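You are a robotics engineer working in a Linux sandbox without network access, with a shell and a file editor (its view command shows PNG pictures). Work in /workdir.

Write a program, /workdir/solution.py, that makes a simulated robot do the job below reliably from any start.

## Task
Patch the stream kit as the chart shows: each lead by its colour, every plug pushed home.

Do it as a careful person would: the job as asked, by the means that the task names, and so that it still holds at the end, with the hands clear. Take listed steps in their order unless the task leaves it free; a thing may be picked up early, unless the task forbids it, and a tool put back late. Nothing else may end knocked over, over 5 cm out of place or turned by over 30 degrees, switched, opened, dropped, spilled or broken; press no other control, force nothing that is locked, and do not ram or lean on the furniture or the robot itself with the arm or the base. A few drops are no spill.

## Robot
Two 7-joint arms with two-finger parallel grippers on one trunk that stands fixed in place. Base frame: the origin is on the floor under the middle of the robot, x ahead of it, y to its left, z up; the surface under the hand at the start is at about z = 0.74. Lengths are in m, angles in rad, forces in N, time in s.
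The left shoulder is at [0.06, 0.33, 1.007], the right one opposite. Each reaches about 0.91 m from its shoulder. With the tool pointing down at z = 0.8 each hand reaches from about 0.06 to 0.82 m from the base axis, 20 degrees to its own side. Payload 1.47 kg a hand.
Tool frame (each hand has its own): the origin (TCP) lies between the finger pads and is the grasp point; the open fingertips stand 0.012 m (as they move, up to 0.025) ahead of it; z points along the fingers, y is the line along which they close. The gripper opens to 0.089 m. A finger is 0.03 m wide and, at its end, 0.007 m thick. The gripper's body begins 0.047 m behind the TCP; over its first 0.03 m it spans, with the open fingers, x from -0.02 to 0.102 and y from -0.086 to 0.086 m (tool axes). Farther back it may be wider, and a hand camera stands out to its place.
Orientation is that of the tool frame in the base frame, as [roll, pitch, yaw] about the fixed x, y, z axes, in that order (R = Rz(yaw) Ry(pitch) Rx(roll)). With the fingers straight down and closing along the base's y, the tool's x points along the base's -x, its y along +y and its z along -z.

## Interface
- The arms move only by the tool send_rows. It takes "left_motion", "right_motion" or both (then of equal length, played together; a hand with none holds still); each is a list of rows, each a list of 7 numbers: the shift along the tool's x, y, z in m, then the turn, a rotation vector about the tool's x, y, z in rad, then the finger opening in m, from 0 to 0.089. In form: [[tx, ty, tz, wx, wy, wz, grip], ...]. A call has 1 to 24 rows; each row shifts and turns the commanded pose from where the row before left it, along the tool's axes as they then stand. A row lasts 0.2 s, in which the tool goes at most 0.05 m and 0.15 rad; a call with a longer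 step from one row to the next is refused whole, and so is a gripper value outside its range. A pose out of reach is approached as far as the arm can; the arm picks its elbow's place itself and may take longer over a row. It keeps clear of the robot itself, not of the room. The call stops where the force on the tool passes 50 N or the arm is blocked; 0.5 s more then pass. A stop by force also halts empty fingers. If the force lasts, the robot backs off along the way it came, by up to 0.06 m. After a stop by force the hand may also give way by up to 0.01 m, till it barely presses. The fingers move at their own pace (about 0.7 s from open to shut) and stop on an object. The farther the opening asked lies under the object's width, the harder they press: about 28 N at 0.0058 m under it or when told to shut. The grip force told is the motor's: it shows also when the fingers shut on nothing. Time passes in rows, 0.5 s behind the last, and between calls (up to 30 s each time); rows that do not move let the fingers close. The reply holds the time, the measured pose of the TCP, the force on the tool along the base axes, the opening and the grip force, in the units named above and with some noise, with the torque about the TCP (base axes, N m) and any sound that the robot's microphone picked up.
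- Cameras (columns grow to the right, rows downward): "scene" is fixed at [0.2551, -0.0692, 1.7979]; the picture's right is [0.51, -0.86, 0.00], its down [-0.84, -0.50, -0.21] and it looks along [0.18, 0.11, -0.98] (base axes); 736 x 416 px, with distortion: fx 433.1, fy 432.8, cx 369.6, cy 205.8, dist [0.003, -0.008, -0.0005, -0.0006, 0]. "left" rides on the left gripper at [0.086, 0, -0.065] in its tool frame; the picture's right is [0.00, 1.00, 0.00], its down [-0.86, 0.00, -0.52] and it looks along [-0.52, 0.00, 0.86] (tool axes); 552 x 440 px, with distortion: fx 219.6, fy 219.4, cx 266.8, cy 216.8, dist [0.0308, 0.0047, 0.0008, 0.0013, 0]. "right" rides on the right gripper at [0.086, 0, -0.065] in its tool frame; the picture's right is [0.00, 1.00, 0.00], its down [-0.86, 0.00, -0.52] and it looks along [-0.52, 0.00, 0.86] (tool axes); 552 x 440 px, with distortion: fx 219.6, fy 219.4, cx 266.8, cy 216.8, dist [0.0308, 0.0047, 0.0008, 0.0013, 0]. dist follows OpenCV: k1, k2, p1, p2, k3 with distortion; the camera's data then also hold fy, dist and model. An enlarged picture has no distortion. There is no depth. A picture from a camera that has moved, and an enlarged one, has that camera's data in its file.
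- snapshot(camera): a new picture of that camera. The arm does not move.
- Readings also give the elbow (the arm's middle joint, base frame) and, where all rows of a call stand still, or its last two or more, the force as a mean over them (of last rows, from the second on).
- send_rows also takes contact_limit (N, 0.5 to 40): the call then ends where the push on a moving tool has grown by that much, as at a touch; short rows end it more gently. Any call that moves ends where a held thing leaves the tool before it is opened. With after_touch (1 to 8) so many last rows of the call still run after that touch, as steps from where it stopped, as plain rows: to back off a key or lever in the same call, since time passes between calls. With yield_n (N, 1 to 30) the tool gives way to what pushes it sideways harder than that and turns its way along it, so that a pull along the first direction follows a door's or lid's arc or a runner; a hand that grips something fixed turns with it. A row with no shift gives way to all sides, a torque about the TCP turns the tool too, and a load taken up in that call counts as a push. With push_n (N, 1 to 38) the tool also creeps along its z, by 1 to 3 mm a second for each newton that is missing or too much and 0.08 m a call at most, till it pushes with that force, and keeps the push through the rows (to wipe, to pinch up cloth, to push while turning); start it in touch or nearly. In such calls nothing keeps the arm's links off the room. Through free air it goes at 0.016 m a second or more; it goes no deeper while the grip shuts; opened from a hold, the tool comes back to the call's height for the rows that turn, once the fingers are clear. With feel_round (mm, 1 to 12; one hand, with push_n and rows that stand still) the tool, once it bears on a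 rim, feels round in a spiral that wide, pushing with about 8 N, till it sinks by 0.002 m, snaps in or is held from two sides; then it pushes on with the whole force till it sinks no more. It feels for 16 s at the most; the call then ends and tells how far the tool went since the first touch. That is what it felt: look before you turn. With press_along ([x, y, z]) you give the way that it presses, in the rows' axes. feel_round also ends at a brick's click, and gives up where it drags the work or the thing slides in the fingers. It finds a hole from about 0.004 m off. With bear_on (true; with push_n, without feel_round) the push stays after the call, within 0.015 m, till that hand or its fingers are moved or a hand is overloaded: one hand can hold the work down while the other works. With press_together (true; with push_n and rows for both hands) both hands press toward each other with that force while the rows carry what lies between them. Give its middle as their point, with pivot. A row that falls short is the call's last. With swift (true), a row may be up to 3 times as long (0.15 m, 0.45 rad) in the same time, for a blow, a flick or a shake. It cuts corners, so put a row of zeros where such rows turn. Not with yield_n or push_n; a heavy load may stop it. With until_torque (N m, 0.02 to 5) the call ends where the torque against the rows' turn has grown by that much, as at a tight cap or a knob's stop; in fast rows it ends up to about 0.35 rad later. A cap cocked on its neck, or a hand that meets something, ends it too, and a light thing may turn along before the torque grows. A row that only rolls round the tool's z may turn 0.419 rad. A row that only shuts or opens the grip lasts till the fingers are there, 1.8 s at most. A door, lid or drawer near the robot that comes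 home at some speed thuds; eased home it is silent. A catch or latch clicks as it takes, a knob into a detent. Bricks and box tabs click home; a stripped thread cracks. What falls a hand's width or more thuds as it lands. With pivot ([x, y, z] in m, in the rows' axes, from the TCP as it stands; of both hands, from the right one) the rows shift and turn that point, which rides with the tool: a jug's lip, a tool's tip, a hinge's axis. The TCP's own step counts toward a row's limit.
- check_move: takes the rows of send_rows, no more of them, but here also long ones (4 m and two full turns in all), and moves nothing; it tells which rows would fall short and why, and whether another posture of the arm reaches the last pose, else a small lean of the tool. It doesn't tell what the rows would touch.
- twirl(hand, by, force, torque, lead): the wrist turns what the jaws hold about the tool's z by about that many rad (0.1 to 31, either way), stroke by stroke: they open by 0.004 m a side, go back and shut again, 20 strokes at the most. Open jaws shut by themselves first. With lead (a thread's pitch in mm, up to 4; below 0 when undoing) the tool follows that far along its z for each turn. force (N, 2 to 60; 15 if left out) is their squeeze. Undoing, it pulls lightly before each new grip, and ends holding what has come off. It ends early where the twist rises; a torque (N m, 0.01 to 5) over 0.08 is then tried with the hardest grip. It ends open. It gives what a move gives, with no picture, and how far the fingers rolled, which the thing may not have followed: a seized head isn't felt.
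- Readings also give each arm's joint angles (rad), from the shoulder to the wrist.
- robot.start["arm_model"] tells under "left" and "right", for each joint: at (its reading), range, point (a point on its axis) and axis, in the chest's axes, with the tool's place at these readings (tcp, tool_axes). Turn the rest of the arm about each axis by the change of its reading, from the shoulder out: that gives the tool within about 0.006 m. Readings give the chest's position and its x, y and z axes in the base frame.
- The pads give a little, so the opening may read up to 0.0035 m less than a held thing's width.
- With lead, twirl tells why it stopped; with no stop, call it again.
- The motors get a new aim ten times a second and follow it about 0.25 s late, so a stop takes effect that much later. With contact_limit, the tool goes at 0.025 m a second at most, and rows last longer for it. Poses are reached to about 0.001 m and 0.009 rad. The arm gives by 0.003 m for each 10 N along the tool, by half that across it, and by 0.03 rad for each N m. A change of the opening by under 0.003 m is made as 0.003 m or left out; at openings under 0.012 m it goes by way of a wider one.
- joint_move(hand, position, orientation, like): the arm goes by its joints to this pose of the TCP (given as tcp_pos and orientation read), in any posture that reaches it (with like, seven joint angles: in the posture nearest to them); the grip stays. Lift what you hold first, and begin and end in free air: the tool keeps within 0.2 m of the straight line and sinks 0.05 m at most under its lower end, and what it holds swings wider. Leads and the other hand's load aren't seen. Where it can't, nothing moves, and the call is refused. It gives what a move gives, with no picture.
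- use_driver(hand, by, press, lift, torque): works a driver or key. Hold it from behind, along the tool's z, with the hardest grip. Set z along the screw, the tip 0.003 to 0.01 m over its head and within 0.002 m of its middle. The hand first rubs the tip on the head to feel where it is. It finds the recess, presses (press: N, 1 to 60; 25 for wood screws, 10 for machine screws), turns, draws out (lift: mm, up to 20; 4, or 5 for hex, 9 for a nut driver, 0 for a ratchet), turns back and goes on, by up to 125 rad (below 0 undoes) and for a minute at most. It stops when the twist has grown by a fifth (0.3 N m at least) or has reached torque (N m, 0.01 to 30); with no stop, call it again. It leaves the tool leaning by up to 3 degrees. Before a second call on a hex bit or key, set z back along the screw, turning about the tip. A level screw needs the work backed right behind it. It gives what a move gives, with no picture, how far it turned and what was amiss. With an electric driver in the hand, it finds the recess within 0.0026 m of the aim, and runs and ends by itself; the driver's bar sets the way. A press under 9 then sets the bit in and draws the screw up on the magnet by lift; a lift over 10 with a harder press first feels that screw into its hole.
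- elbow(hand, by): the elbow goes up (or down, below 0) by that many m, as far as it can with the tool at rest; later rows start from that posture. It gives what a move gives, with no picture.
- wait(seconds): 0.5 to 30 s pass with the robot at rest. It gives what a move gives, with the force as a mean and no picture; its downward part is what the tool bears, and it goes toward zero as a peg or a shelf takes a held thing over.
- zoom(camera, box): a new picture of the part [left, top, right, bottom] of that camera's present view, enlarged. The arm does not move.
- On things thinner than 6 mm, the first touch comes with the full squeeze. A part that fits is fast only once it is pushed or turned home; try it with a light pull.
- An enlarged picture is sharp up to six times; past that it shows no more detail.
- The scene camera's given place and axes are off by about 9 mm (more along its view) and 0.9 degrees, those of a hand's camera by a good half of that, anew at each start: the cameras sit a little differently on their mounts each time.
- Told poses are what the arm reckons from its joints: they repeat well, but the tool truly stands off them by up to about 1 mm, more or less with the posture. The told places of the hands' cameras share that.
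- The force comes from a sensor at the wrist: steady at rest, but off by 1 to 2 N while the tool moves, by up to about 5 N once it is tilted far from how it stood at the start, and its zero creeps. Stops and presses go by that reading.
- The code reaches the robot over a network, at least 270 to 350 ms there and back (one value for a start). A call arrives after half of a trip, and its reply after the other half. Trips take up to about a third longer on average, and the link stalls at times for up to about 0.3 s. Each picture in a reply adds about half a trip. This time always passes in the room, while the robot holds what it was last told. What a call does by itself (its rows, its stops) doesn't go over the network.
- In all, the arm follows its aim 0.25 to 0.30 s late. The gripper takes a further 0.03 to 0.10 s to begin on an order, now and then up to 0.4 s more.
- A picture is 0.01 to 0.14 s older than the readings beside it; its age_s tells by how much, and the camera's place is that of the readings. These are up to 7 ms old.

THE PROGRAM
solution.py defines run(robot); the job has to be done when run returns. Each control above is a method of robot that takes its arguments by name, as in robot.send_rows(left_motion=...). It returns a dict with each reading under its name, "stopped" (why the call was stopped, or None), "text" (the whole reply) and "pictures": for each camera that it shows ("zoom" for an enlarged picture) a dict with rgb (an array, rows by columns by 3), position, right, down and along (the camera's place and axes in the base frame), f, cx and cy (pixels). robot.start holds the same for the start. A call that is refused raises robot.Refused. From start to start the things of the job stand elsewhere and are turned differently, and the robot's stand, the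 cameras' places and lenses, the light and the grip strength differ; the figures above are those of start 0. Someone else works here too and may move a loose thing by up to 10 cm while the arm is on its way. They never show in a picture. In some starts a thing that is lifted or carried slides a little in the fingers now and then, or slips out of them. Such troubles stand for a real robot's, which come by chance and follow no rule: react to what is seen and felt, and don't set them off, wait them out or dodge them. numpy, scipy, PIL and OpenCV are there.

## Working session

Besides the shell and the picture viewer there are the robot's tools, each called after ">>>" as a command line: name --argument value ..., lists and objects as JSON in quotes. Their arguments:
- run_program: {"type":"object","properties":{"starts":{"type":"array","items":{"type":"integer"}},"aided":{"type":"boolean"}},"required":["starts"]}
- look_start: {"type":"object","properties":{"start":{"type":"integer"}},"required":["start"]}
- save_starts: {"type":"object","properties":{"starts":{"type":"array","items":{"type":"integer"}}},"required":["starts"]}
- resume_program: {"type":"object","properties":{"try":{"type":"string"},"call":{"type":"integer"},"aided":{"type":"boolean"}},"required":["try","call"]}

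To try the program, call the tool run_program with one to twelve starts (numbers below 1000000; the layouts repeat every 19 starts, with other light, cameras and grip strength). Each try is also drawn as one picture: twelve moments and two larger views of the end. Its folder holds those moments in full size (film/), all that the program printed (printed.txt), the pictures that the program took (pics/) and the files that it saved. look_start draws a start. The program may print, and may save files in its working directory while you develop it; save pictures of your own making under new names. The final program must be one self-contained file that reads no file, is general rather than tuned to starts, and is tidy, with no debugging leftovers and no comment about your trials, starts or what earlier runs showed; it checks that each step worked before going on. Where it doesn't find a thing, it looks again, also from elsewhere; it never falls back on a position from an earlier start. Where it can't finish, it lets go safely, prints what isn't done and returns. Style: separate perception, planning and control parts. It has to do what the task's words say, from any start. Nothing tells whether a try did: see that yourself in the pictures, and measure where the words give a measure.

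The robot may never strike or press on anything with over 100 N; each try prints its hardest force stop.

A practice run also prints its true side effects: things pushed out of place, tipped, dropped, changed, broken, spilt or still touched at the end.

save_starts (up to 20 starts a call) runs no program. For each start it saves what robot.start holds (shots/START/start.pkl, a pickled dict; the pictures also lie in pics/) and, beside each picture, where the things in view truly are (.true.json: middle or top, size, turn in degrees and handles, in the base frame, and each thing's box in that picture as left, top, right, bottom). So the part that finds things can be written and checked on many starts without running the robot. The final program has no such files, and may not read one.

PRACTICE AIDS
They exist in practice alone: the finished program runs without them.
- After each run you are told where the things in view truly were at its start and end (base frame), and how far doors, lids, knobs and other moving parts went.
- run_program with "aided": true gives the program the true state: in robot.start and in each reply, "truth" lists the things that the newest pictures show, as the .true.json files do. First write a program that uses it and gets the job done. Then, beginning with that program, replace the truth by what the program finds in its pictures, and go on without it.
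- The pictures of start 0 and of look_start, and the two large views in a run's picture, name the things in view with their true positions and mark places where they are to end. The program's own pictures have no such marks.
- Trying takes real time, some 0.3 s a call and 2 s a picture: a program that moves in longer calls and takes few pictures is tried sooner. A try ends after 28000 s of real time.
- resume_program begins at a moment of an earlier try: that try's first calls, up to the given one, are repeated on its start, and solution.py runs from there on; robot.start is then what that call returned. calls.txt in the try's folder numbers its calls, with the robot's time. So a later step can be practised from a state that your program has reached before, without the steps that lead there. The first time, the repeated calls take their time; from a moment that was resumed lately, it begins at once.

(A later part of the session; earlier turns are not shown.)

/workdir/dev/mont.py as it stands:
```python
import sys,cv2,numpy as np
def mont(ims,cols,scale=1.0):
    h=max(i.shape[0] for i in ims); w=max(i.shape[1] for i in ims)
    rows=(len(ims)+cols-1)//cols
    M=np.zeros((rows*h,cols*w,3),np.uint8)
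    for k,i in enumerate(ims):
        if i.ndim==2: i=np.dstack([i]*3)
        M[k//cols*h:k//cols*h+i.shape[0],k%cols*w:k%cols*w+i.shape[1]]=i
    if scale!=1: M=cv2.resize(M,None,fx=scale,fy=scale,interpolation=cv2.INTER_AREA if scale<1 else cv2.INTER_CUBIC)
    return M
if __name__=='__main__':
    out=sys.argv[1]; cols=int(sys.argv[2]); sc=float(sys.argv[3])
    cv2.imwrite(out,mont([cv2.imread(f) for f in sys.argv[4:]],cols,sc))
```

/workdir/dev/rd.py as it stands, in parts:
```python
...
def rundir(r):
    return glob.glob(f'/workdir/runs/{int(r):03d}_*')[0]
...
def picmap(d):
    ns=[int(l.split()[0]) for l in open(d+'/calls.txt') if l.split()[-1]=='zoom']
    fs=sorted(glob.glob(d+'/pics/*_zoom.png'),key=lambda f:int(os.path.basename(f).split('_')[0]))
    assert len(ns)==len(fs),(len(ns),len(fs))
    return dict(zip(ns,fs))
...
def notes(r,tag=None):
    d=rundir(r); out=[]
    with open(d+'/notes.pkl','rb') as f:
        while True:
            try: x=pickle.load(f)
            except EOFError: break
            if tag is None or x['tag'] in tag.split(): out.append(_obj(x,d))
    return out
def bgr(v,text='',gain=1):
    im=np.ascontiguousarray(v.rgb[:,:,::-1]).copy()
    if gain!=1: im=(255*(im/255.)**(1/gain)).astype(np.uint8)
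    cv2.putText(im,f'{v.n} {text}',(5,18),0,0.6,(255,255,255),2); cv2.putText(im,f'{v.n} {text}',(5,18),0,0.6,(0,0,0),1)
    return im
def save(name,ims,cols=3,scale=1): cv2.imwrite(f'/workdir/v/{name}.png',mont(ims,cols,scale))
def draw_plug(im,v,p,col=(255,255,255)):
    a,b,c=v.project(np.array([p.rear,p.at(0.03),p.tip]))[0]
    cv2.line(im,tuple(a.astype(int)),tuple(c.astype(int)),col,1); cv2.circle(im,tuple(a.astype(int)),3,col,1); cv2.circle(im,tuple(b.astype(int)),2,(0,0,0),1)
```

View /workdir/runs/021_start0/film.png

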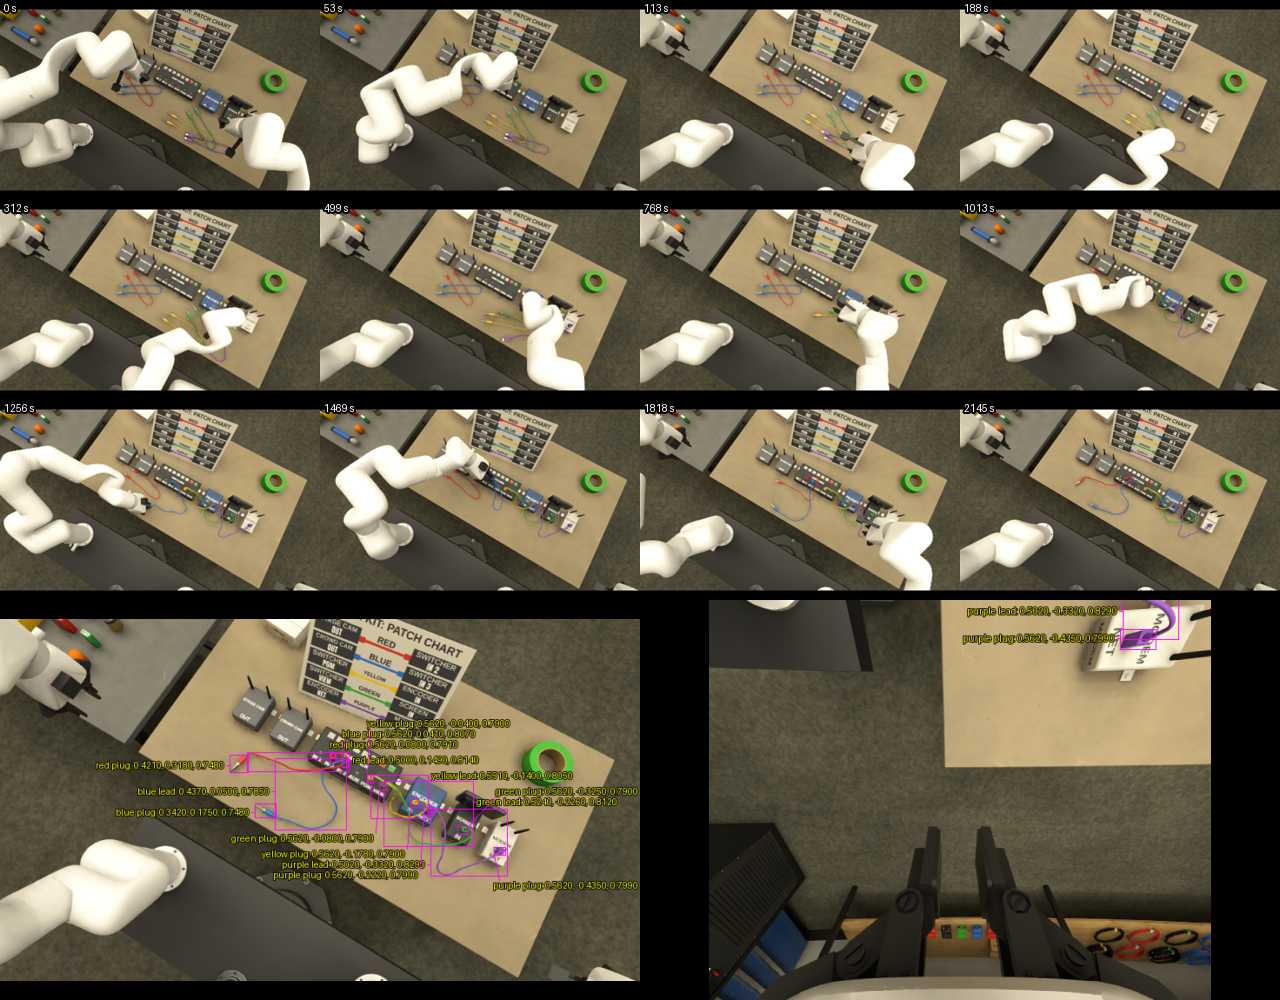

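```bash
cd /workdir/runs/021_start0; grep -v '         \. [sj]' dbg.txt | grep -v '      socket' | cut -c1-220 | tail -n +331; echo; grep -n -i "stopped\|force stop" dbg.txt | cut -c1-260 | head -60; cat /workdir/dev/dbg.py /workdir/dev/rd.py
```

```text
[872 1920.1]    rock 38 [ 0.8 -1.2 38.4] False
[875 1924.2]    held home 0.31 False dtip [1.1647 0.2214 8.4794] dang -3.4
[878 1928.8]       standing red -0.02 [-0.0136 -0.1348 51.2279]
[879 1933.2] ===== STAGE CAM OUT
[888 1945.7] SURVEY [0.5624 0.292  0.749 ] [('red', [0.55, 0.309, 0.794], 106, -7, 0.91)]
[888 1945.7] PLAN left plug [0.55   0.3093 0.7943] width 0.015 slack 0.0 open 0.033 angle 45 cost 0.7 0.84 [ 0.26  0.34  0.07  1.63 -0.55  1.59  2.29]
[892 1956.0]    relook 0.93 moved [-0.0833  0.5288  0.0004] 0.1
[896 1961.2]    held shut 0.66 False dtip [-1.8287 -0.3274  1.2969] dang -3.4
[898 1965.3]    held lifted 0.67 False dtip [-3.2469 -0.2523  2.6843] dang -5.0
[899 1965.3]    carry 95 0.18
[901 1977.5]    held carried 0.62 False dtip [ 6.2078 -0.034  -9.0492] dang 8.0
[904 1981.5]    held hover 0.67 False dtip [ 5.9562 -0.0673 -8.7431] dang 7.9
[904 1981.5]    socket off [-0.2613 -0.3649  0.441 ] 1 []
[906 1984.9]    probe [-0.4284  0.1182 -3.2651]
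[907 2002.3]    felt [  1.8121   0.9351 -10.6194]
[908 2002.3]    held entered 0.43 False dtip [  3.2221  -0.6473 -13.7687] dang 14.8
[909 2005.0]    push 13 [-1.8 -0.3 13.2] -0.8 False
[910 2007.0]    push 18 [-2.7 -2.4 17. ] -2.0 False
[911 2009.1]    push 18 [-0.2 -3.2 17.3] -1.1 False
[912 2011.1]    push 23 [-4.6 -1.9 12.8] -18.8 False
[913 2013.2]    push 23 [-6.  -1.3 23.6] -0.1 False
[914 2015.3]    push 28 [-2.9 -1.5 27.9] 0.0 False
[915 2017.3]    push 33 [-2.7 -0.9 31.2] 0.0 False
[916 2019.4]    push 38 [-4.5 -1.2 38.9] -0.1 False
[917 2023.2]    rock 38 [-1.6 -1.2 38.2] False
[918 2027.1]    rock 38 [ 0.6 -0.8 39. ] False
[921 2031.2]    held home 0.3 False dtip [ 3.1964 -0.5991  3.3512] dang 2.5
[924 2035.7]       standing red 0.04 [ 1.3152 -0.6103  0.503 ]
[925 2040.2] ===== STAGE CAM OUT
[934 2050.8] SURVEY [0.566  0.3116 0.749 ] [('red', [0.562, 0.338, 0.791], 119, 1, 0.93)]
[934 2050.8] PLAN left lay [0.5624 0.3383 0.791 ] width 0.03 slack 0.0 open 0.048 angle 0 cost 0.5 3.05 [ 1.13  1.2  -1.87  1.79  1.13  1.76  2.88]
[934 2050.8]    detour
[940 2069.9]    relook 0.93 moved [-0.2475  0.1024 -0.0052] 1.0
[951 2099.5]       standing red -0.03 [-0.076  -0.3323 27.7205]
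[953 2102.6]       standing red -0.04 [-0.     -0.0002 -2.6896]
[955 2105.2]       standing red -0.04 [-0.     -0.0002 -2.6896]
[958 2108.5]       standing blue -0.03 [-0.0174 -0.3663 27.9148]
[960 2111.5]       standing blue -0.04 [-0.     -0.0002 -2.6896]
[962 2114.5]       standing blue -0.04 [-0.     -0.0002 -2.6896]
[963 2116.3]    detour
[967 2122.8]       standing red 0.83 [-2.6462  0.3987 -0.7685]
[967 2122.8]    JUDGE SWITCHER IN 2 0.83 -0.8
[969 2124.4]       standing blue 0.66 [-1.2269 -2.2719 15.6434]
[969 2124.4]    JUDGE SWITCHER IN 3 0.66 15.6
[971 2126.8]       standing blue 0.65 [-2.6023  0.3234 13.437 ]
[971 2126.8]    JUDGE SWITCHER IN 3 0.65 13.4
[973 2129.1]       standing yellow 0.84 [-3.233  -0.5292 -2.406 ]
[973 2129.1]    JUDGE SWITCHER PGM 0.84 -2.4
[975 2130.9]       standing green 0.84 [-3.4479 -0.0171 -2.4526]
[975 2130.9]    JUDGE SWITCHER VIEW 0.84 -2.4
[978 2136.7]       standing yellow 0.84 [-2.4033  1.3729 -1.4082]
[978 2136.7]    JUDGE ENCODER IN 0.84 -1.4
[980 2139.1]       standing purple 0.86 [-4.233   1.7418 -0.9117]
[980 2139.1]    JUDGE ENCODER NET 0.86 -0.9
[982 2140.9]       standing green 0.85 [-3.0887  0.8301 -1.6828]
[982 2140.9]    JUDGE SCREEN IN 0.85 -1.7
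[984 2142.8]       standing purple 0.84 [-3.9626 -0.4179 -0.3925]
[984 2142.8]    JUDGE MODEM NET 0.84 -0.4

78:[ 55   95.9]          . send_ r [0.3593, -0.1918, 0.7804] F [0.6, 0.1, 1.3] w 0.0421 q [-0.99, -0.64, 1.56, 2.67, 1.02, 0.77, 2.64] ['stopped in row 2 (right hand): the force on the tool changed by as much as was asked; the commanded pose now l']
80:[ 57   98.9]          . send_ r [0.3612, -0.193, 0.783] F [0.9, 0.0, 1.9] w 0.0 q [-0.99, -0.64, 1.55, 2.67, 1.02, 0.78, 2.65] ['stopped in row 2 (right hand): the held thing left the tool; the commanded pose is now the measured one']
150:[131  300.4]          . send_ r [0.3635, -0.1429, 0.7783] F [0.2, -0.1, 0.7] w 0.0475 q [-1.0, -1.22, 1.57, 2.54, 1.37, 1.28, 2.65] ['stopped in row 2 (right hand): the force on the tool changed by as much as was asked; the commanded pose now l']
183:[165  385.7]          . send_ r [0.5627, -0.4559, 0.8284] F [-0.7, 0.4, -0.5] w 0.0151 q [-0.36, 0.56, -0.13, 1.74, 0.65, 1.27, 0.74] ['stopped in row 2 (right hand): the force on the tool changed by as much as was asked; the commanded pose now l']
537:[487 1043.1]          . send_ l [0.5552, 0.0608, 0.8759] F [0.7, -0.2, 0.0] w 0.0148 q [0.48, 0.31, -0.13, 2.01, 0.78, 0.75, 1.46] ['stopped in row 2 (left hand): the force on the tool changed by as much as was asked; the commanded pose now li']
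541:[489 1045.0]          . send_ l [0.5551, 0.0609, 0.8756] F [0.2, 0.1, 0.5] w 0.0148 q [0.48, 0.31, -0.13, 2.01, 0.78, 0.75, 1.46] ['stopped in row 1 (left hand): the force on the tool changed by as much as was asked; the commanded pose now li']
542:[490 1046.3]          . send_ l [0.5551, 0.0609, 0.8754] F [0.4, -0.2, -0.1] w 0.0148 q [0.48, 0.31, -0.12, 2.01, 0.78, 0.75, 1.46] ['stopped in row 1 (left hand): the force on the tool changed by as much as was asked; the commanded pose now li']
544:[491 1053.3]          . send_ l [0.5533, 0.0595, 0.8584] F [-0.3, 0.0, 2.7] w 0.0148 q [0.46, 0.34, -0.1, 2.01, 0.83, 0.74, 1.38] ['the left tool went since the first touch: [-0.0023, -0.0015, -0.0169]', 'stopped in row 6 (left hand): it sank and bears aga
547:[493 1056.0]          . send_ l [0.5541, 0.0597, 0.8611] F [0.5, 0.2, 0.4] w 0.0148 q [0.47, 0.34, -0.11, 2.01, 0.8, 0.74, 1.42] ['stopped in row 1 (left hand): the force on the tool changed by as much as was asked; the commanded pose now li']
548:[494 1057.3]          . send_ l [0.5549, 0.0608, 0.8593] F [0.4, 0.0, 0.2] w 0.0148 q [0.46, 0.34, -0.1, 2.01, 0.81, 0.74, 1.4] ['stopped in row 1 (left hand): the force on the tool changed by as much as was asked; the commanded pose now li']
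550:[495 1066.3]          . send_ l [0.5556, 0.066, 0.8461] F [0.2, 0.3, 0.7] w 0.0148 q [0.42, 0.38, -0.09, 1.99, 0.84, 0.77, 1.3] ['the left tool went since the first touch: [0.0004, 0.0058, -0.0115]', 'stopped in row 6 (left hand): it sank and bears again, 
581:[529 1145.0]          . send_ l [0.554, 0.0618, 0.8744] F [0.4, 0.1, 0.2] w 0.0148 q [0.56, 0.31, -0.26, 2.05, 1.04, 0.8, 1.23] ['stopped in row 2 (left hand): the force on the tool changed by as much as was asked; the commanded pose now li']
585:[531 1147.0]          . send_ l [0.5543, 0.062, 0.8739] F [0.4, -0.3, 0.3] w 0.0148 q [0.56, 0.32, -0.25, 2.04, 1.05, 0.8, 1.22] ['stopped in row 1 (left hand): the force on the tool changed by as much as was asked; the commanded pose now li']
586:[532 1148.2]          . send_ l [0.5546, 0.0619, 0.8729] F [0.3, 0.2, 0.3] w 0.0148 q [0.56, 0.32, -0.25, 2.04, 1.05, 0.8, 1.22] ['stopped in row 1 (left hand): the force on the tool changed by as much as was asked; the commanded pose now li']
588:[533 1160.1]          . send_ l [0.5498, 0.0611, 0.845] F [-0.4, 0.4, 3.4] w 0.0148 q [0.5, 0.38, -0.2, 2.04, 1.15, 0.83, 1.04] ['the left tool went since the first touch: [-0.0043, -0.0022, -0.0107]', 'stopped in row 6 (left hand): it sank and bears again
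591:[535 1162.7]          . send_ l [0.551, 0.0604, 0.8508] F [0.5, -0.1, 0.1] w 0.0148 q [0.51, 0.37, -0.21, 2.04, 1.11, 0.82, 1.1] ['stopped in row 2 (left hand): the force on the tool changed by as much as was asked; the commanded pose now li']
592:[536 1164.0]          . send_ l [0.5512, 0.0616, 0.8496] F [1.1, 0.2, 0.5] w 0.0148 q [0.51, 0.37, -0.21, 2.04, 1.11, 0.82, 1.1] ['stopped in row 1 (left hand): the force on the tool changed by as much as was asked; the commanded pose now li']
649:[598 1328.2]          . send_ l [0.5549, 0.0623, 0.8759] F [0.6, -0.5, 0.0] w 0.0148 q [1.25, 0.57, -1.09, 2.01, 1.37, 1.14, 1.11] ['stopped in row 2 (left hand): the force on the tool changed by as much as was asked; the commanded pose now li']
653:[600 1330.2]          . send_ l [0.5551, 0.0625, 0.8756] F [1.2, -0.4, 0.4] w 0.0148 q [1.25, 0.56, -1.08, 2.01, 1.36, 1.14, 1.11] ['stopped in row 1 (left hand): the force on the tool changed by as much as was asked; the commanded pose now li']
654:[601 1331.4]          . send_ l [0.5551, 0.0626, 0.8754] F [0.8, -0.2, 0.4] w 0.0148 q [1.24, 0.56, -1.08, 2.01, 1.36, 1.13, 1.11] ['stopped in row 1 (left hand): the force on the tool changed by as much as was asked; the commanded pose now li']
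656:[602 1336.0]          . send_ l [0.5537, 0.0657, 0.856] F [-0.1, -0.5, 1.2] w 0.0148 q [1.18, 0.59, -1.02, 2.01, 1.4, 1.15, 1.06] ['the left tool went since the first touch: [-0.0016, 0.003, -0.0195]', 'stopped in row 6 (left hand): it sank and bears again
659:[604 1338.8]          . send_ l [0.5569, 0.0665, 0.8561] F [0.1, -0.4, 0.0] w 0.0148 q [1.18, 0.59, -1.02, 2.0, 1.38, 1.13, 1.08] ['stopped in row 2 (left hand): the force on the tool changed by as much as was asked; the commanded pose now li']
660:[605 1340.2]          . send_ l [0.5566, 0.0666, 0.8533] F [-0.4, 0.6, 0.8] w 0.0148 q [1.19, 0.59, -1.02, 2.01, 1.39, 1.11, 1.07] ['stopped in row 1 (left hand): the force on the tool changed by as much as was asked; the commanded pose now li']
722:[663 1468.8]          . send_ l [0.555, 0.0623, 0.8751] F [0.8, -0.8, -0.2] w 0.0151 q [0.4, 0.32, -0.11, 2.05, 1.1, 0.81, 1.14] ['stopped in row 2 (left hand): the force on the tool changed by as much as was asked; the commanded pose now li']
726:[665 1470.8]          . send_ l [0.5553, 0.0623, 0.8743] F [0.1, -0.9, -0.4] w 0.0151 q [0.4, 0.32, -0.11, 2.05, 1.1, 0.81, 1.14] ['stopped in row 1 (left hand): the force on the tool changed by as much as was asked; the commanded pose now li']
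727:[666 1472.0]          . send_ l [0.5553, 0.0622, 0.874] F [0.5, -0.6, -0.3] w 0.0151 q [0.4, 0.32, -0.11, 2.05, 1.1, 0.81, 1.14] ['stopped in row 1 (left hand): the force on the tool changed by as much as was asked; the commanded pose now li']
729:[667 1476.7]          . send_ l [0.5525, 0.062, 0.855] F [0.1, -0.2, 0.3] w 0.0148 q [0.38, 0.36, -0.09, 2.05, 1.14, 0.82, 1.08] ['the left tool went since the first touch: [-0.0029, 0.0004, -0.0191]', 'stopped in row 6 (left hand): it sank and bears again
732:[669 1479.4]          . send_ l [0.5531, 0.0618, 0.8579] F [-1.4, -0.2, -0.9] w 0.0148 q [0.39, 0.36, -0.09, 2.05, 1.13, 0.82, 1.11] ['stopped in row 1 (left hand): the force on the tool changed by as much as was asked; the commanded pose now li']
733:[670 1480.7]          . send_ l [0.5537, 0.0628, 0.8584] F [-2.4, 0.1, 0.2] w 0.0151 q [0.38, 0.36, -0.09, 2.04, 1.13, 0.83, 1.1] ['stopped in row 1 (left hand): the force on the tool changed by as much as was asked; the commanded pose now li']
735:[671 1488.7]          . send_ l [0.5475, 0.0631, 0.8437] F [0.0, -0.2, -0.1] w 0.0148 q [0.36, 0.35, -0.06, 2.11, 1.27, 0.76, 0.96] ['the left tool went since the first touch: [-0.006, 0.0004, -0.0118]', 'stopped in row 6 (left hand): it sank and bears aga
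739:[674 1498.4]          . send_ l [0.5425, 0.065, 0.8153] F [0.2, -0.7, 0.6] w 0.0148 q [0.83, 0.98, -0.32, 1.09, -0.1, 1.66, 2.53] ['stopped in row 1 (left hand): the force on the tool changed by as much as was asked; the commanded pose now li']
801:[731 1619.3]          . send_ l [0.4897, 0.0937, 0.7695] F [0.9, -1.0, 0.3] w 0.0328 q [2.46, -0.69, -2.14, 2.33, -1.63, 0.32, -2.16] ['stopped in row 2 (left hand): the force on the tool changed by as much as was asked; the commanded pose now li']
870:[798 1760.3]          . send_ l [0.4437, 0.2427, 0.8389] F [4.8, -1.8, -0.9] w 0.0036 q [0.14, -0.04, 0.09, 2.5, 0.0, 0.68, 1.54] ['stopped in row 7 (left hand): the force on the tool changed by as much as was asked; the commanded pose now li']
871:[799 1764.0]          . send_ l [0.4448, 0.242, 0.781] F [4.3, -1.7, 0.7] w 0.0032 q [0.14, 0.11, 0.08, 2.54, -0.02, 0.48, 1.56] ['stopped in row 3 (left hand): the force on the tool changed by as much as was asked; the commanded pose now li']
875:[803 1773.9]          . send_ l [0.4486, 0.2388, 0.9239] F [7.4, -2.1, -7.8] w 0.022 q [0.14, -0.15, 0.08, 2.32, 0.03, 1.02, 1.51] ['stops so far: 1, the hardest at 52 N', 'stopped in row 4 (left hand): the force on the tool passed its limit at 52 N (the r
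876:[804 1775.4]          . joint l [0.443, 0.2053, 0.9556] F [18.6, 0.4, -22.6] w 0.0302 q [0.16, -0.12, 0.18, 2.18, -0.04, 1.2, 1.81] ['stops so far: 2, the hardest at 69 N', 'stopped (left hand): the force on the tool passed its limit at 69 N (the readings 
877:[805 1776.8]          . joint l [0.4415, 0.2046, 0.9586] F [22.1, -0.5, -26.5] w 0.031 q [-0.04, -0.1, 0.37, 2.15, -0.01, 1.24, 1.82] ['stops so far: 3, the hardest at 69 N', 'stopped (left hand): the force on the tool passed its limit at 69 N (the reading
878:[806 1778.1]          . joint l [0.4409, 0.2121, 0.9556] F [13.4, -2.2, -17.3] w 0.0392 q [-0.05, -0.09, 0.37, 2.15, -0.03, 1.25, 1.83] ['stops so far: 4, the hardest at 69 N', 'stopped (left hand): the force on the tool passed its limit at 61 N (the readi
879:[807 1779.4]          . joint l [0.4552, 0.2398, 0.9546] F [13.5, -21.9, -18.6] w 0.0396 q [-0.07, -0.09, 0.34, 2.14, -0.08, 1.23, 1.75] ['stops so far: 5, the hardest at 76 N', 'stopped (left hand): the force on the tool passed its limit at 76 N (the read
880:[808 1781.2]          . joint l [0.4564, 0.0701, 0.9651] F [6.9, 12.1, -9.6] w 0.0428 q [0.31, 0.22, 0.35, 1.76, -0.16, 1.42, 2.3] ['stops so far: 6, the hardest at 76 N', 'stopped (left hand): the force on the tool passed its limit at 66 N (the readings a
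881:[809 1782.9]          . joint l [0.4846, 0.2018, 0.9881] F [8.4, -20.6, -20.9] w 0.0457 q [0.15, 0.08, 0.23, 1.87, -0.17, 1.42, 1.94] ['stops so far: 7, the hardest at 82 N', 'stopped (left hand): the force on the tool passed its limit at 82 N (the reading
882:[810 1784.3]          . joint l [0.4828, 0.2215, 0.9831] F [9.5, -18.8, -17.7] w 0.05 q [0.12, 0.06, 0.21, 1.89, -0.15, 1.42, 1.84] ['stops so far: 8, the hardest at 83 N', 'stopped (left hand): the force on the tool passed its limit at 83 N (the readings 
887:[814 1791.0]          . joint l [0.4435, 0.1967, 0.9785] F [27.5, -1.9, -38.7] w 0.0515 q [0.16, -0.04, 0.24, 2.03, -0.1, 1.38, 1.96] ['stops so far: 9, the hardest at 94 N', 'stopped (left hand): the force on the tool passed its limit at 94 N (the reading
888:[815 1792.9]          . joint l [0.4347, 0.195, 0.9677] F [8.6, -0.2, -18.3] w 0.059 q [-0.02, -0.04, 0.39, 2.04, -0.04, 1.38, 1.91] ['stops so far: 10, the hardest at 94 N', 'stopped (left hand): the force on the tool passed its limit at 78 N (the reading
889:[816 1794.2]          . joint l [0.436, 0.2023, 0.9665] F [9.9, -5.2, -15.0] w 0.0572 q [-0.03, -0.06, 0.38, 2.07, -0.05, 1.35, 1.9] ['stops so far: 11, the hardest at 94 N', 'stopped (left hand): the force on the tool passed its limit at 59 N (the reading
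890:[817 1795.5]          . joint l [0.4491, 0.2267, 0.9655] F [6.2, -14.3, -11.0] w 0.0742 q [-0.05, -0.05, 0.36, 2.07, -0.09, 1.33, 1.81] ['stops so far: 12, the hardest at 94 N', 'stopped (left hand): the force on the tool passed its limit at 60 N (the read
891:[818 1797.3]          . joint l [0.4588, 0.0625, 0.9763] F [10.9, 17.4, -19.7] w 0.0634 q [0.32, 0.23, 0.35, 1.71, -0.15, 1.46, 2.32] ['stops so far: 13, the hardest at 94 N', 'stopped (left hand): the force on the tool passed its limit at 64 N (the readin
892:[819 1799.0]          . joint l [0.4813, 0.1988, 0.9906] F [6.5, -16.2, -16.5] w 0.0637 q [0.16, 0.09, 0.23, 1.85, -0.17, 1.46, 1.95] ['stops so far: 14, the hardest at 94 N', 'stopped (left hand): the force on the tool passed its limit at 75 N (the readin
893:[820 1800.4]          . joint l [0.4783, 0.2218, 0.9845] F [8.7, -17.9, -16.1] w 0.0641 q [0.13, 0.08, 0.21, 1.88, -0.16, 1.45, 1.84] ['stops so far: 15, the hardest at 94 N', 'stopped (left hand): the force on the tool passed its limit at 75 N (the readin
898:[824 1805.5]          . joint l [0.4441, 0.2001, 0.9759] F [8.0, -1.0, -17.7] w 0.0641 q [0.16, -0.01, 0.24, 2.0, -0.11, 1.41, 1.94] ['stops so far: 16, the hardest at 94 N', 'stopped (left hand): the force on the tool passed its limit at 61 N (the reading
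899:[825 1806.9]          . joint l [0.4355, 0.1957, 0.9721] F [8.6, -0.5, -17.4] w 0.0641 q [-0.04, -0.03, 0.42, 2.03, -0.06, 1.4, 1.92] ['stops so far: 17, the hardest at 94 N', 'stopped (left hand): the force on the tool passed its limit at 74 N (the readin
900:[826 1808.2]          . joint l [0.4347, 0.2041, 0.9706] F [10.3, -7.4, -16.8] w 0.0644 q [-0.04, -0.06, 0.41, 2.07, -0.07, 1.37, 1.9] ['stops so far: 18, the hardest at 94 N', 'stopped (left hand): the force on the tool passed its limit at 60 N (the readi
901:[827 1809.5]          . joint l [0.4501, 0.2299, 0.9698] F [13.8, -22.0, -17.5] w 0.0648 q [-0.05, -0.06, 0.37, 2.07, -0.11, 1.33, 1.8] ['stops so far: 19, the hardest at 94 N', 'stopped (left hand): the force on the tool passed its limit at 82 N (the read
902:[828 1811.4]          . joint l [0.4455, 0.0562, 0.9624] F [1.5, 3.7, -6.1] w 0.0662 q [0.35, 0.26, 0.35, 1.71, -0.15, 1.47, 2.36] ['stops so far: 20, the hardest at 94 N', 'stopped (left hand): the force on the tool passed its limit at 65 N (the readings 
903:[829 1813.1]          . joint l [0.4822, 0.2034, 0.9989] F [0.6, -2.7, -0.3] w 0.0659 q [0.16, 0.07, 0.22, 1.84, -0.17, 1.47, 1.98] ['heard: pop', 'stops so far: 21, the hardest at 94 N', 'stopped (left hand): the force on the tool passed its limit at 63 N
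933:[860 1877.9]          . send_ l [0.5594, 0.3898, 0.8438] F [0.6, -0.9, -0.3] w 0.0148 q [-0.12, 0.49, -0.34, 1.88, 0.92, 1.31, 0.72] ['stops so far: 21, the hardest at 94 N', 'stopped in row 2 (left hand): the force on the tool changed by as much as was as
990:[906 1984.9]          . send_ l [0.5591, 0.39, 0.8426] F [0.2, -1.0, 0.1] w 0.0148 q [-0.23, 0.48, -0.22, 1.88, 0.88, 1.29, 0.74] ['stops so far: 21, the hardest at 94 N', 'stopped in row 2 (left hand): the force on the tool changed by as much as was asked
import pickle, numpy as np, cv2, time, io, dataclasses, traceback
np.set_printoptions(precision=4, suppress=True, linewidth=200)
STATE=dict(n=0,t=0.0,truth=None,pic=0)
_log=None; _txt=None
def _plain(x):
    c=type(x).__name__
    if c=='View':
        return dict(_='View',n=x.n,told=_plain(x.told),camera=_plain(x.camera),f=x.f,centre=x.centre)
    if c=='Survey':
        return dict(_='Survey',views=_plain(x.views),plugs=_plain(x.plugs),cords=x.cords)
    if c=='Arm': return x.side
    if dataclasses.is_dataclass(x) and not isinstance(x,type):
        return dict(_=c,**{f.name:_plain(getattr(x,f.name)) for f in dataclasses.fields(x)})
    if isinstance(x,(list,tuple)): return [_plain(i) for i in x]
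    if isinstance(x,dict): return {k:_plain(v) for k,v in x.items()}
    return x
def note(tag,**kw):
    if _log is not None:
        pickle.dump(dict(tag=tag,n=STATE['n'],t=STATE['t'],truth=STATE['truth'],**_plain(kw)),_log); _log.flush()
QUIET=[True]
def say(*a):
    if _txt is not None:
        print(f"[{STATE['n']:3d} {STATE['t']:6.1f}]",*a,file=_txt); _txt.flush()
    elif not QUIET[0]: print(*a)
class Proxy:
    def __init__(s,robot):
        global _log,_txt
        s._r=robot; s.start=robot.start; s.Refused=robot.Refused
        _log=open('notes.pkl','wb'); _txt=open('dbg.txt','w')
        note('start',start={k:v for k,v in robot.start.items() if k!='pictures'})
    def __getattr__(s,name):
        f=getattr(s._r,name)
        def call(**kw):
            STATE['n']+=1
            try: rep=f(**kw)
            except s._r.Refused as e:
                say('   REFUSED',name,e); raise
            STATE['t']=rep.get('t',STATE['t'])
            if rep.get('pictures') : STATE['truth']=rep.get('truth')
            for p in rep.get('pictures',{}).values(): p['n']=STATE['n']
            if name in('send_rows','joint_move'): pickle.dump(dict(tag='call',n=STATE['n'],name=name,kw=kw,rep={k:v for k,v in rep.items() if k not in('pictures','truth','text')}),_log)
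            if name in('send_rows','joint_move'):
                h=kw.get('hand') or ('left' if 'left_motion' in kw else 'right')
                extra=[l for l in rep['text'].split('\n') if not l.startswith(('left_','right_','chest','t:','left joints','right joints'))]
                say('         .',name[:5],h[0],rep[h+'_tcp_pos'],'F',rep[h+'_ft_force'],'w',rep[h+'_width'],'q',np.round(rep[h+'_joint angles'],2).tolist(),[e[:110] for e in extra] or '')
            elif name=='check_move' and 'every row' not in rep['text']: say('         . check',rep['text'][:300])
            return rep
        return call
import pickle,sys,glob,cv2,numpy as np,os
sys.path.insert(0,'/workdir/dev')
import sol
from sol import *
from mont import mont
def rundir(r):
    return glob.glob(f'/workdir/runs/{int(r):03d}_*')[0]
import functools
@functools.lru_cache(None)
def picmap(d):
    ns=[int(l.split()[0]) for l in open(d+'/calls.txt') if l.split()[-1]=='zoom']
    fs=sorted(glob.glob(d+'/pics/*_zoom.png'),key=lambda f:int(os.path.basename(f).split('_')[0]))
    assert len(ns)==len(fs),(len(ns),len(fs))
    return dict(zip(ns,fs))
def _obj(x,d):
    if isinstance(x,list): return [_obj(i,d) for i in x]
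    if isinstance(x,dict):
        c=x.get('_'); f={k:_obj(v,d) for k,v in x.items() if k!='_'}
        if c=='View':
            v=View.__new__(View); v.__dict__.update(f); v._insides={}; v.path=picmap(d)[x['n']]; return v
        if c=='Survey':
            s=Survey.__new__(Survey); s.__dict__.update(f); return s
        if c and hasattr(sol,c):
            o=getattr(sol,c).__new__(getattr(sol,c)); o.__dict__.update(f); return o
        return f
    return x
def _ga(self,name):
    if name=='rgb':
        self.rgb=np.ascontiguousarray(cv2.imread(self.path)[:,:,::-1]); return self.rgb
View.__getattr__=_ga
def notes(r,tag=None):
    d=rundir(r); out=[]
    with open(d+'/notes.pkl','rb') as f:
        while True:
            try: x=pickle.load(f)
            except EOFError: break
            if tag is None or x['tag'] in tag.split(): out.append(_obj(x,d))
    return out
def bgr(v,text='',gain=1):
    im=np.ascontiguousarray(v.rgb[:,:,::-1]).copy()
    if gain!=1: im=(255*(im/255.)**(1/gain)).astype(np.uint8)
    cv2.putText(im,f'{v.n} {text}',(5,18),0,0.6,(255,255,255),2); cv2.putText(im,f'{v.n} {text}',(5,18),0,0.6,(0,0,0),1)
    return im
def save(name,ims,cols=3,scale=1): cv2.imwrite(f'/workdir/v/{name}.png',mont(ims,cols,scale))
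def draw_plug(im,v,p,col=(255,255,255)):
    a,b,c=v.project(np.array([p.rear,p.at(0.03),p.tip]))[0]
    cv2.line(im,tuple(a.astype(int)),tuple(c.astype(int)),col,1); cv2.circle(im,tuple(a.astype(int)),3,col,1); cv2.circle(im,tuple(b.astype(int)),2,(0,0,0),1)
```

```bash
cd /workdir; sed -n 70,84p runs/021_start0/dbg.txt | cut -c1-330; sed -n 96,106p runs/021_start0/dbg.txt | cut -c1-330;  cat > dev/t1.py <<'E'
from rd import *
ns=notes(21,'relook')
ims=[]
for x in ns[:6]:
    im=bgr(x['view']); draw_plug(im,x['view'],x['plug']); ims.append(im)
save('a',ims,3,0.9)
E
cd dev; python3 t1.py
```

```text
[ 46   69.6]          . joint r [0.2242, -0.2874, 0.9762] F [0.1, 0.0, 0.1] w 0.0299 q [-0.02, -1.22, -0.01, 2.84, 0.19, 1.53, -1.6] 
[ 48   72.1]          . joint r [0.3915, -0.3685, 0.9571] F [0.3, 0.3, -0.3] w 0.0299 q [-0.02, -0.32, -0.38, 2.42, 0.4, 1.26, -2.12] 
[ 49   72.1] SURVEY [ 0.3476 -0.2154  0.7503] [('green', [0.455, -0.14, 0.747], 59, 0, 0.92), ('green', [0.497, -0.162, 0.747], 58, 1, 0.8), ('purple', [0.337, -0.197, 0.748], 96, 2, 0.96), ('purple', [0.36, -0.192, 0.752], 103, -2, 0.95)]
[ 49   72.1] PLAN right lay [ 0.3596 -0.1923  0.7518] width 0.03 slack 0.0 open 0.042 angle 0 cost 0.74 3.3 [-0.74 -0.88  0.98  2.5   0.72  1.32  2.72]
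[ 50   85.4]          . joint r [0.3592, -0.1926, 0.9391] F [0.3, 0.2, 0.0] w 0.0299 q [-0.73, -0.88, 0.97, 2.5, 0.72, 1.31, 2.73] 
[ 52   91.7]          . send_ r [0.3595, -0.1919, 0.8158] F [0.4, 0.4, -0.2] w 0.0421 q [-0.87, -0.7, 1.37, 2.66, 0.93, 0.91, 2.66] 
[ 53   91.7]    relook 0.92 moved [-0.1096 -0.0601  0.0097] -1.1
[ 54   94.0]          . send_ r [0.36, -0.1925, 0.7965] F [0.4, 0.5, -0.3] w 0.0421 q [-0.94, -0.66, 1.47, 2.66, 0.97, 0.84, 2.66] 
[ 55   95.9]          . send_ r [0.3593, -0.1918, 0.7804] F [0.6, 0.1, 1.3] w 0.0421 q [-0.99, -0.64, 1.56, 2.67, 1.02, 0.77, 2.64] ['stopped in row 2 (right hand): the force on the tool changed by as much as was asked; the commanded pose now l']
[ 56   97.2]          . send_ r [0.361, -0.1941, 0.7844] F [0.8, -3.0, 7.8] w 0.0101 q [-0.99, -0.64, 1.54, 2.67, 1.01, 0.79, 2.65] 
[ 57   98.9]          . send_ r [0.3612, -0.193, 0.783] F [0.9, 0.0, 1.9] w 0.0 q [-0.99, -0.64, 1.55, 2.67, 1.02, 0.78, 2.65] ['stopped in row 2 (right hand): the held thing left the tool; the commanded pose is now the measured one']
[ 58  100.6]          . send_ r [0.3613, -0.1929, 0.7828] F [0.6, -0.9, 2.0] w 0.0418 q [-0.99, -0.64, 1.55, 2.67, 1.02, 0.78, 2.65] 
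[ 59  105.6]          . send_ r [0.3608, -0.1926, 0.8824] F [0.2, 0.6, 0.0] w 0.0418 q [-0.74, -0.81, 1.11, 2.6, 0.8, 1.12, 2.74] 
[ 59  105.6] SETBACK the fingers did not close on the plug
[ 59  105.6] ===== MODEM NET
[ 74  146.5]          . send_ r [0.3267, -0.1972, 0.7763] F [0.0, 0.5, 0.4] w 0.0475 q [-0.88, -1.1, 1.52, 2.74, 1.33, 1.16, 2.62] 
[ 75  148.3]          . send_ r [0.3257, -0.1988, 0.7793] F [-2.4, 0.4, 10.9] w 0.0 q [-0.87, -1.1, 1.5, 2.74, 1.31, 1.16, 2.62] 
[ 76  149.5]          . send_ r [0.3257, -0.1988, 0.7793] F [-2.4, 0.4, 10.7] w 0.0 q [-0.87, -1.1, 1.5, 2.74, 1.31, 1.16, 2.62] 
[ 77  152.0]          . send_ r [0.3251, -0.199, 0.7791] F [0.0, 0.3, -0.3] w 0.0475 q [-0.87, -1.1, 1.5, 2.74, 1.31, 1.16, 2.62] 
[ 78  157.1]          . send_ r [0.325, -0.199, 0.8764] F [0.0, 0.2, 0.1] w 0.0475 q [-0.77, -1.16, 1.13, 2.68, 1.0, 1.38, 2.71] 
[ 78  157.1] SETBACK the fingers did not close on the plug
[ 78  157.1] ===== MODEM NET
[ 79  158.7]          . send_ r [0.3254, -0.1994, 0.9498] F [0.0, 0.1, 0.2] w 0.0475 q [-0.78, -1.16, 0.93, 2.55, 0.82, 1.54, 2.74] 
[ 80  164.6]          . joint r [0.3485, -0.2542, 1.0298] F [-0.2, 0.4, 0.1] w 0.0475 q [-0.08, -0.66, 0.15, 2.44, 0.29, 1.36, -1.6] 
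[ 82  167.3]          . joint r [0.3913, -0.207, 1.0077] F [0.1, 0.5, 0.0] w 0.0475 q [0.02, -0.42, 0.31, 2.31, 0.08, 1.25, -1.29] 
[ 84  170.5]          . joint r [0.2243, -0.268, 0.9765] F [-0.1, 0.4, -0.2] w 0.0475 q [0.07, -1.22, 0.02, 2.84, 0.21, 1.51, -1.51] 
```

View /workdir/v/a.png

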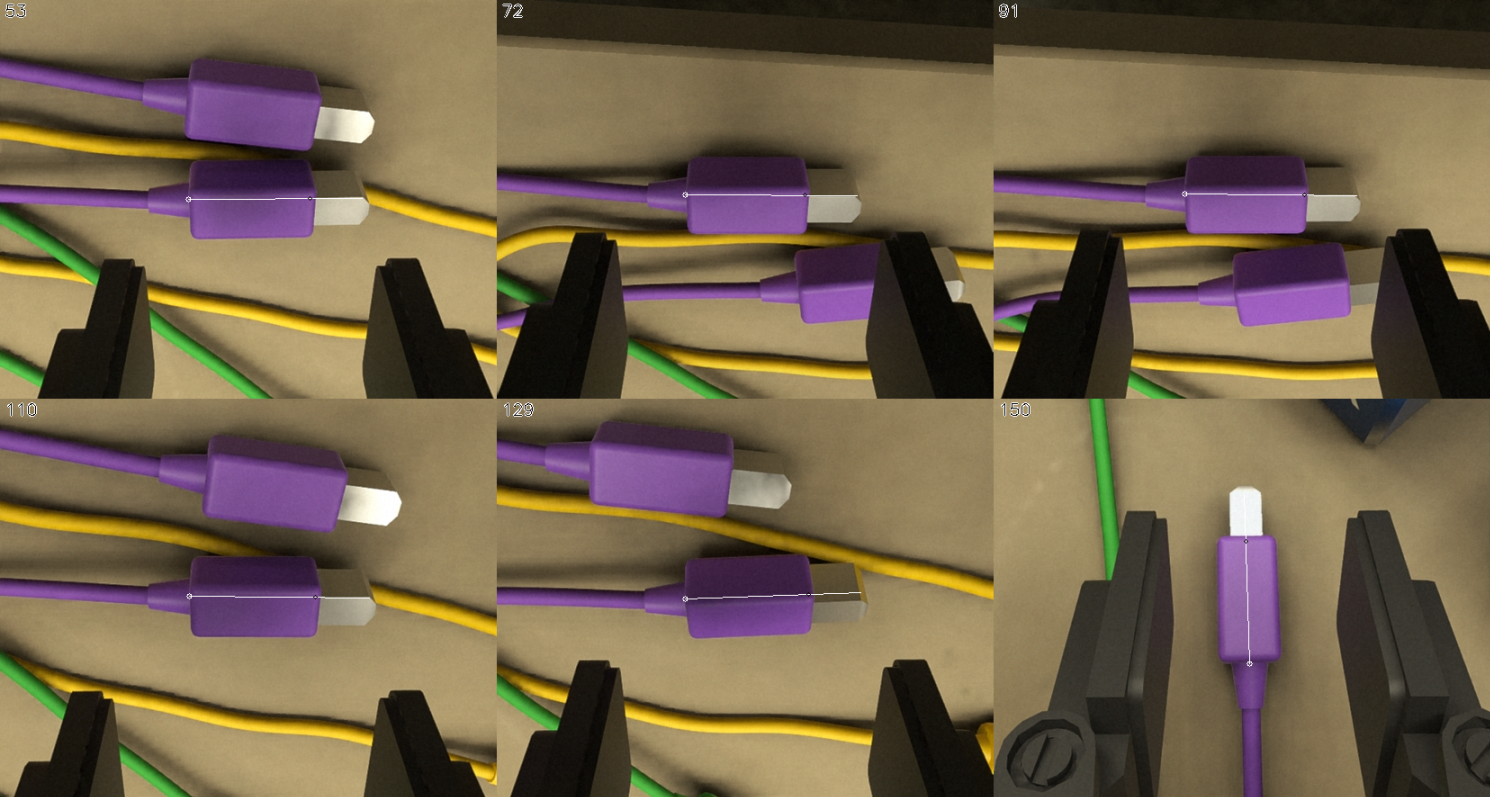

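```bash
cd /workdir; sed -n 858,876p runs/021_start0/dbg.txt | cut -c1-250; ls runs/021_start0/film; cat > dev/t1.py <<'E'
from rd import *
import glob
pm=picmap(rundir(21))
ims=[]
for n in sorted(pm):
    if 783<=n<=842:
        im=cv2.imread(pm[n]); cv2.putText(im,str(n),(5,25),0,0.9,(255,255,255),2); ims.append(im)
print(len(ims))
save('a',ims[:12],4,0.8)
E
cd dev; python3 t1.py
```

```text
[783 1726.4]          . send_ l [0.5553, 0.3055, 0.9507] F [0.4, -0.9, -0.3] w 0.0216 q [1.72, -0.54, -1.82, 2.03, 0.3, 1.01, 1.37] 
[784 1729.5]          . joint l [0.5167, 0.1332, 1.0419] F [0.9, -0.4, 0.1] w 0.0216 q [0.49, 0.13, 0.0, 1.66, -0.17, 1.44, 2.09] 
[786 1731.4]          . joint l [0.5621, 0.1846, 1.0071] F [0.5, -0.6, 0.6] w 0.0216 q [0.33, 0.14, -0.08, 1.75, 0.07, 1.23, 1.81] 
[788 1733.5]          . joint l [0.3937, 0.1228, 0.9752] F [0.5, -0.5, -0.2] w 0.0216 q [0.32, -0.18, 0.3, 2.19, -0.11, 1.24, 2.23] 
[790 1736.3]          . joint l [0.5612, 0.0421, 0.9566] F [1.2, -0.8, -0.1] w 0.0216 q [0.59, 0.7, 0.18, 1.1, -0.51, 1.73, 2.34] 
[791 1736.3] SURVEY [0.5189 0.1957 0.749 ] [('red', [0.519, 0.22, 0.746], 98, 0, 0.87)]
[791 1736.3] PLAN left lay [0.5201 0.22   0.7449] width 0.0046 slack 0.016 open 0.033 angle 90 cost 2.83 5.77 [ 0.15  0.1   0.17  2.05 -0.02  0.99  1.58]
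[792 1740.9]          . joint l [0.5231, 0.1827, 0.9245] F [1.1, -0.5, -0.1] w 0.0216 q [0.17, 0.1, 0.14, 2.05, -0.02, 0.99, 1.58] 
[794 1747.2]          . send_ l [0.5234, 0.1812, 0.8] F [0.6, -0.4, 0.0] w 0.0328 q [0.19, 0.31, 0.12, 2.17, -0.06, 0.66, 1.62] 
[795 1749.0]          . send_ l [0.5232, 0.1826, 0.7819] F [0.7, -0.3, 0.5] w 0.0328 q [0.18, 0.35, 0.12, 2.18, -0.06, 0.62, 1.6] 
[796 1750.7]          . send_ l [0.5236, 0.1819, 0.7642] F [1.1, -0.2, 0.5] w 0.0328 q [0.2, 0.4, 0.1, 2.17, -0.08, 0.58, 1.64] 
[797 1752.0]          . send_ l [0.5218, 0.1799, 0.7645] F [-1.8, -3.1, 1.4] w 0.0032 q [0.2, 0.39, 0.11, 2.18, -0.08, 0.57, 1.62] 
[798 1760.3]          . send_ l [0.4437, 0.2427, 0.8389] F [4.8, -1.8, -0.9] w 0.0036 q [0.14, -0.04, 0.09, 2.5, 0.0, 0.68, 1.54] ['stopped in row 7 (left hand): the force on the tool changed by as much as was asked; the commanded pose now li']
[799 1764.0]          . send_ l [0.4448, 0.242, 0.781] F [4.3, -1.7, 0.7] w 0.0032 q [0.14, 0.11, 0.08, 2.54, -0.02, 0.48, 1.56] ['stopped in row 3 (left hand): the force on the tool changed by as much as was asked; the commanded pose now li']
[801 1766.1]          . send_ l [0.4426, 0.2426, 0.7793] F [2.6, -1.4, 0.9] w 0.0148 q [0.14, 0.12, 0.08, 2.53, -0.03, 0.49, 1.57] 
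[802 1771.1]          . send_ l [0.4432, 0.2419, 0.8782] F [7.0, -2.2, -4.5] w 0.0155 q [0.14, -0.13, 0.08, 2.45, 0.01, 0.82, 1.54] 
[802 1771.1] ===== STAGE CAM OUT
[803 1773.9]          . send_ l [0.4486, 0.2388, 0.9239] F [7.4, -2.1, -7.8] w 0.022 q [0.14, -0.15, 0.08, 2.32, 0.03, 1.02, 1.51] ['stops so far: 1, the hardest at 52 N', 'stopped in row 4 (left hand): the force on the tool passed its limit at 52 N 
[804 1775.4]          . joint l [0.443, 0.2053, 0.9556] F [18.6, 0.4, -22.6] w 0.0302 q [0.16, -0.12, 0.18, 2.18, -0.04, 1.2, 1.81] ['stops so far: 2, the hardest at 69 N', 'stopped (left hand): the force on the tool passed its limit at 69 N (the rea
00_0s.png
01_53s.png
02_113s.png
03_188s.png
04_312s.png
05_499s.png
06_768s.png
07_1013s.png
08_1256s.png
09_1469s.png
10_1818s.png
11_2145s.png
12
```

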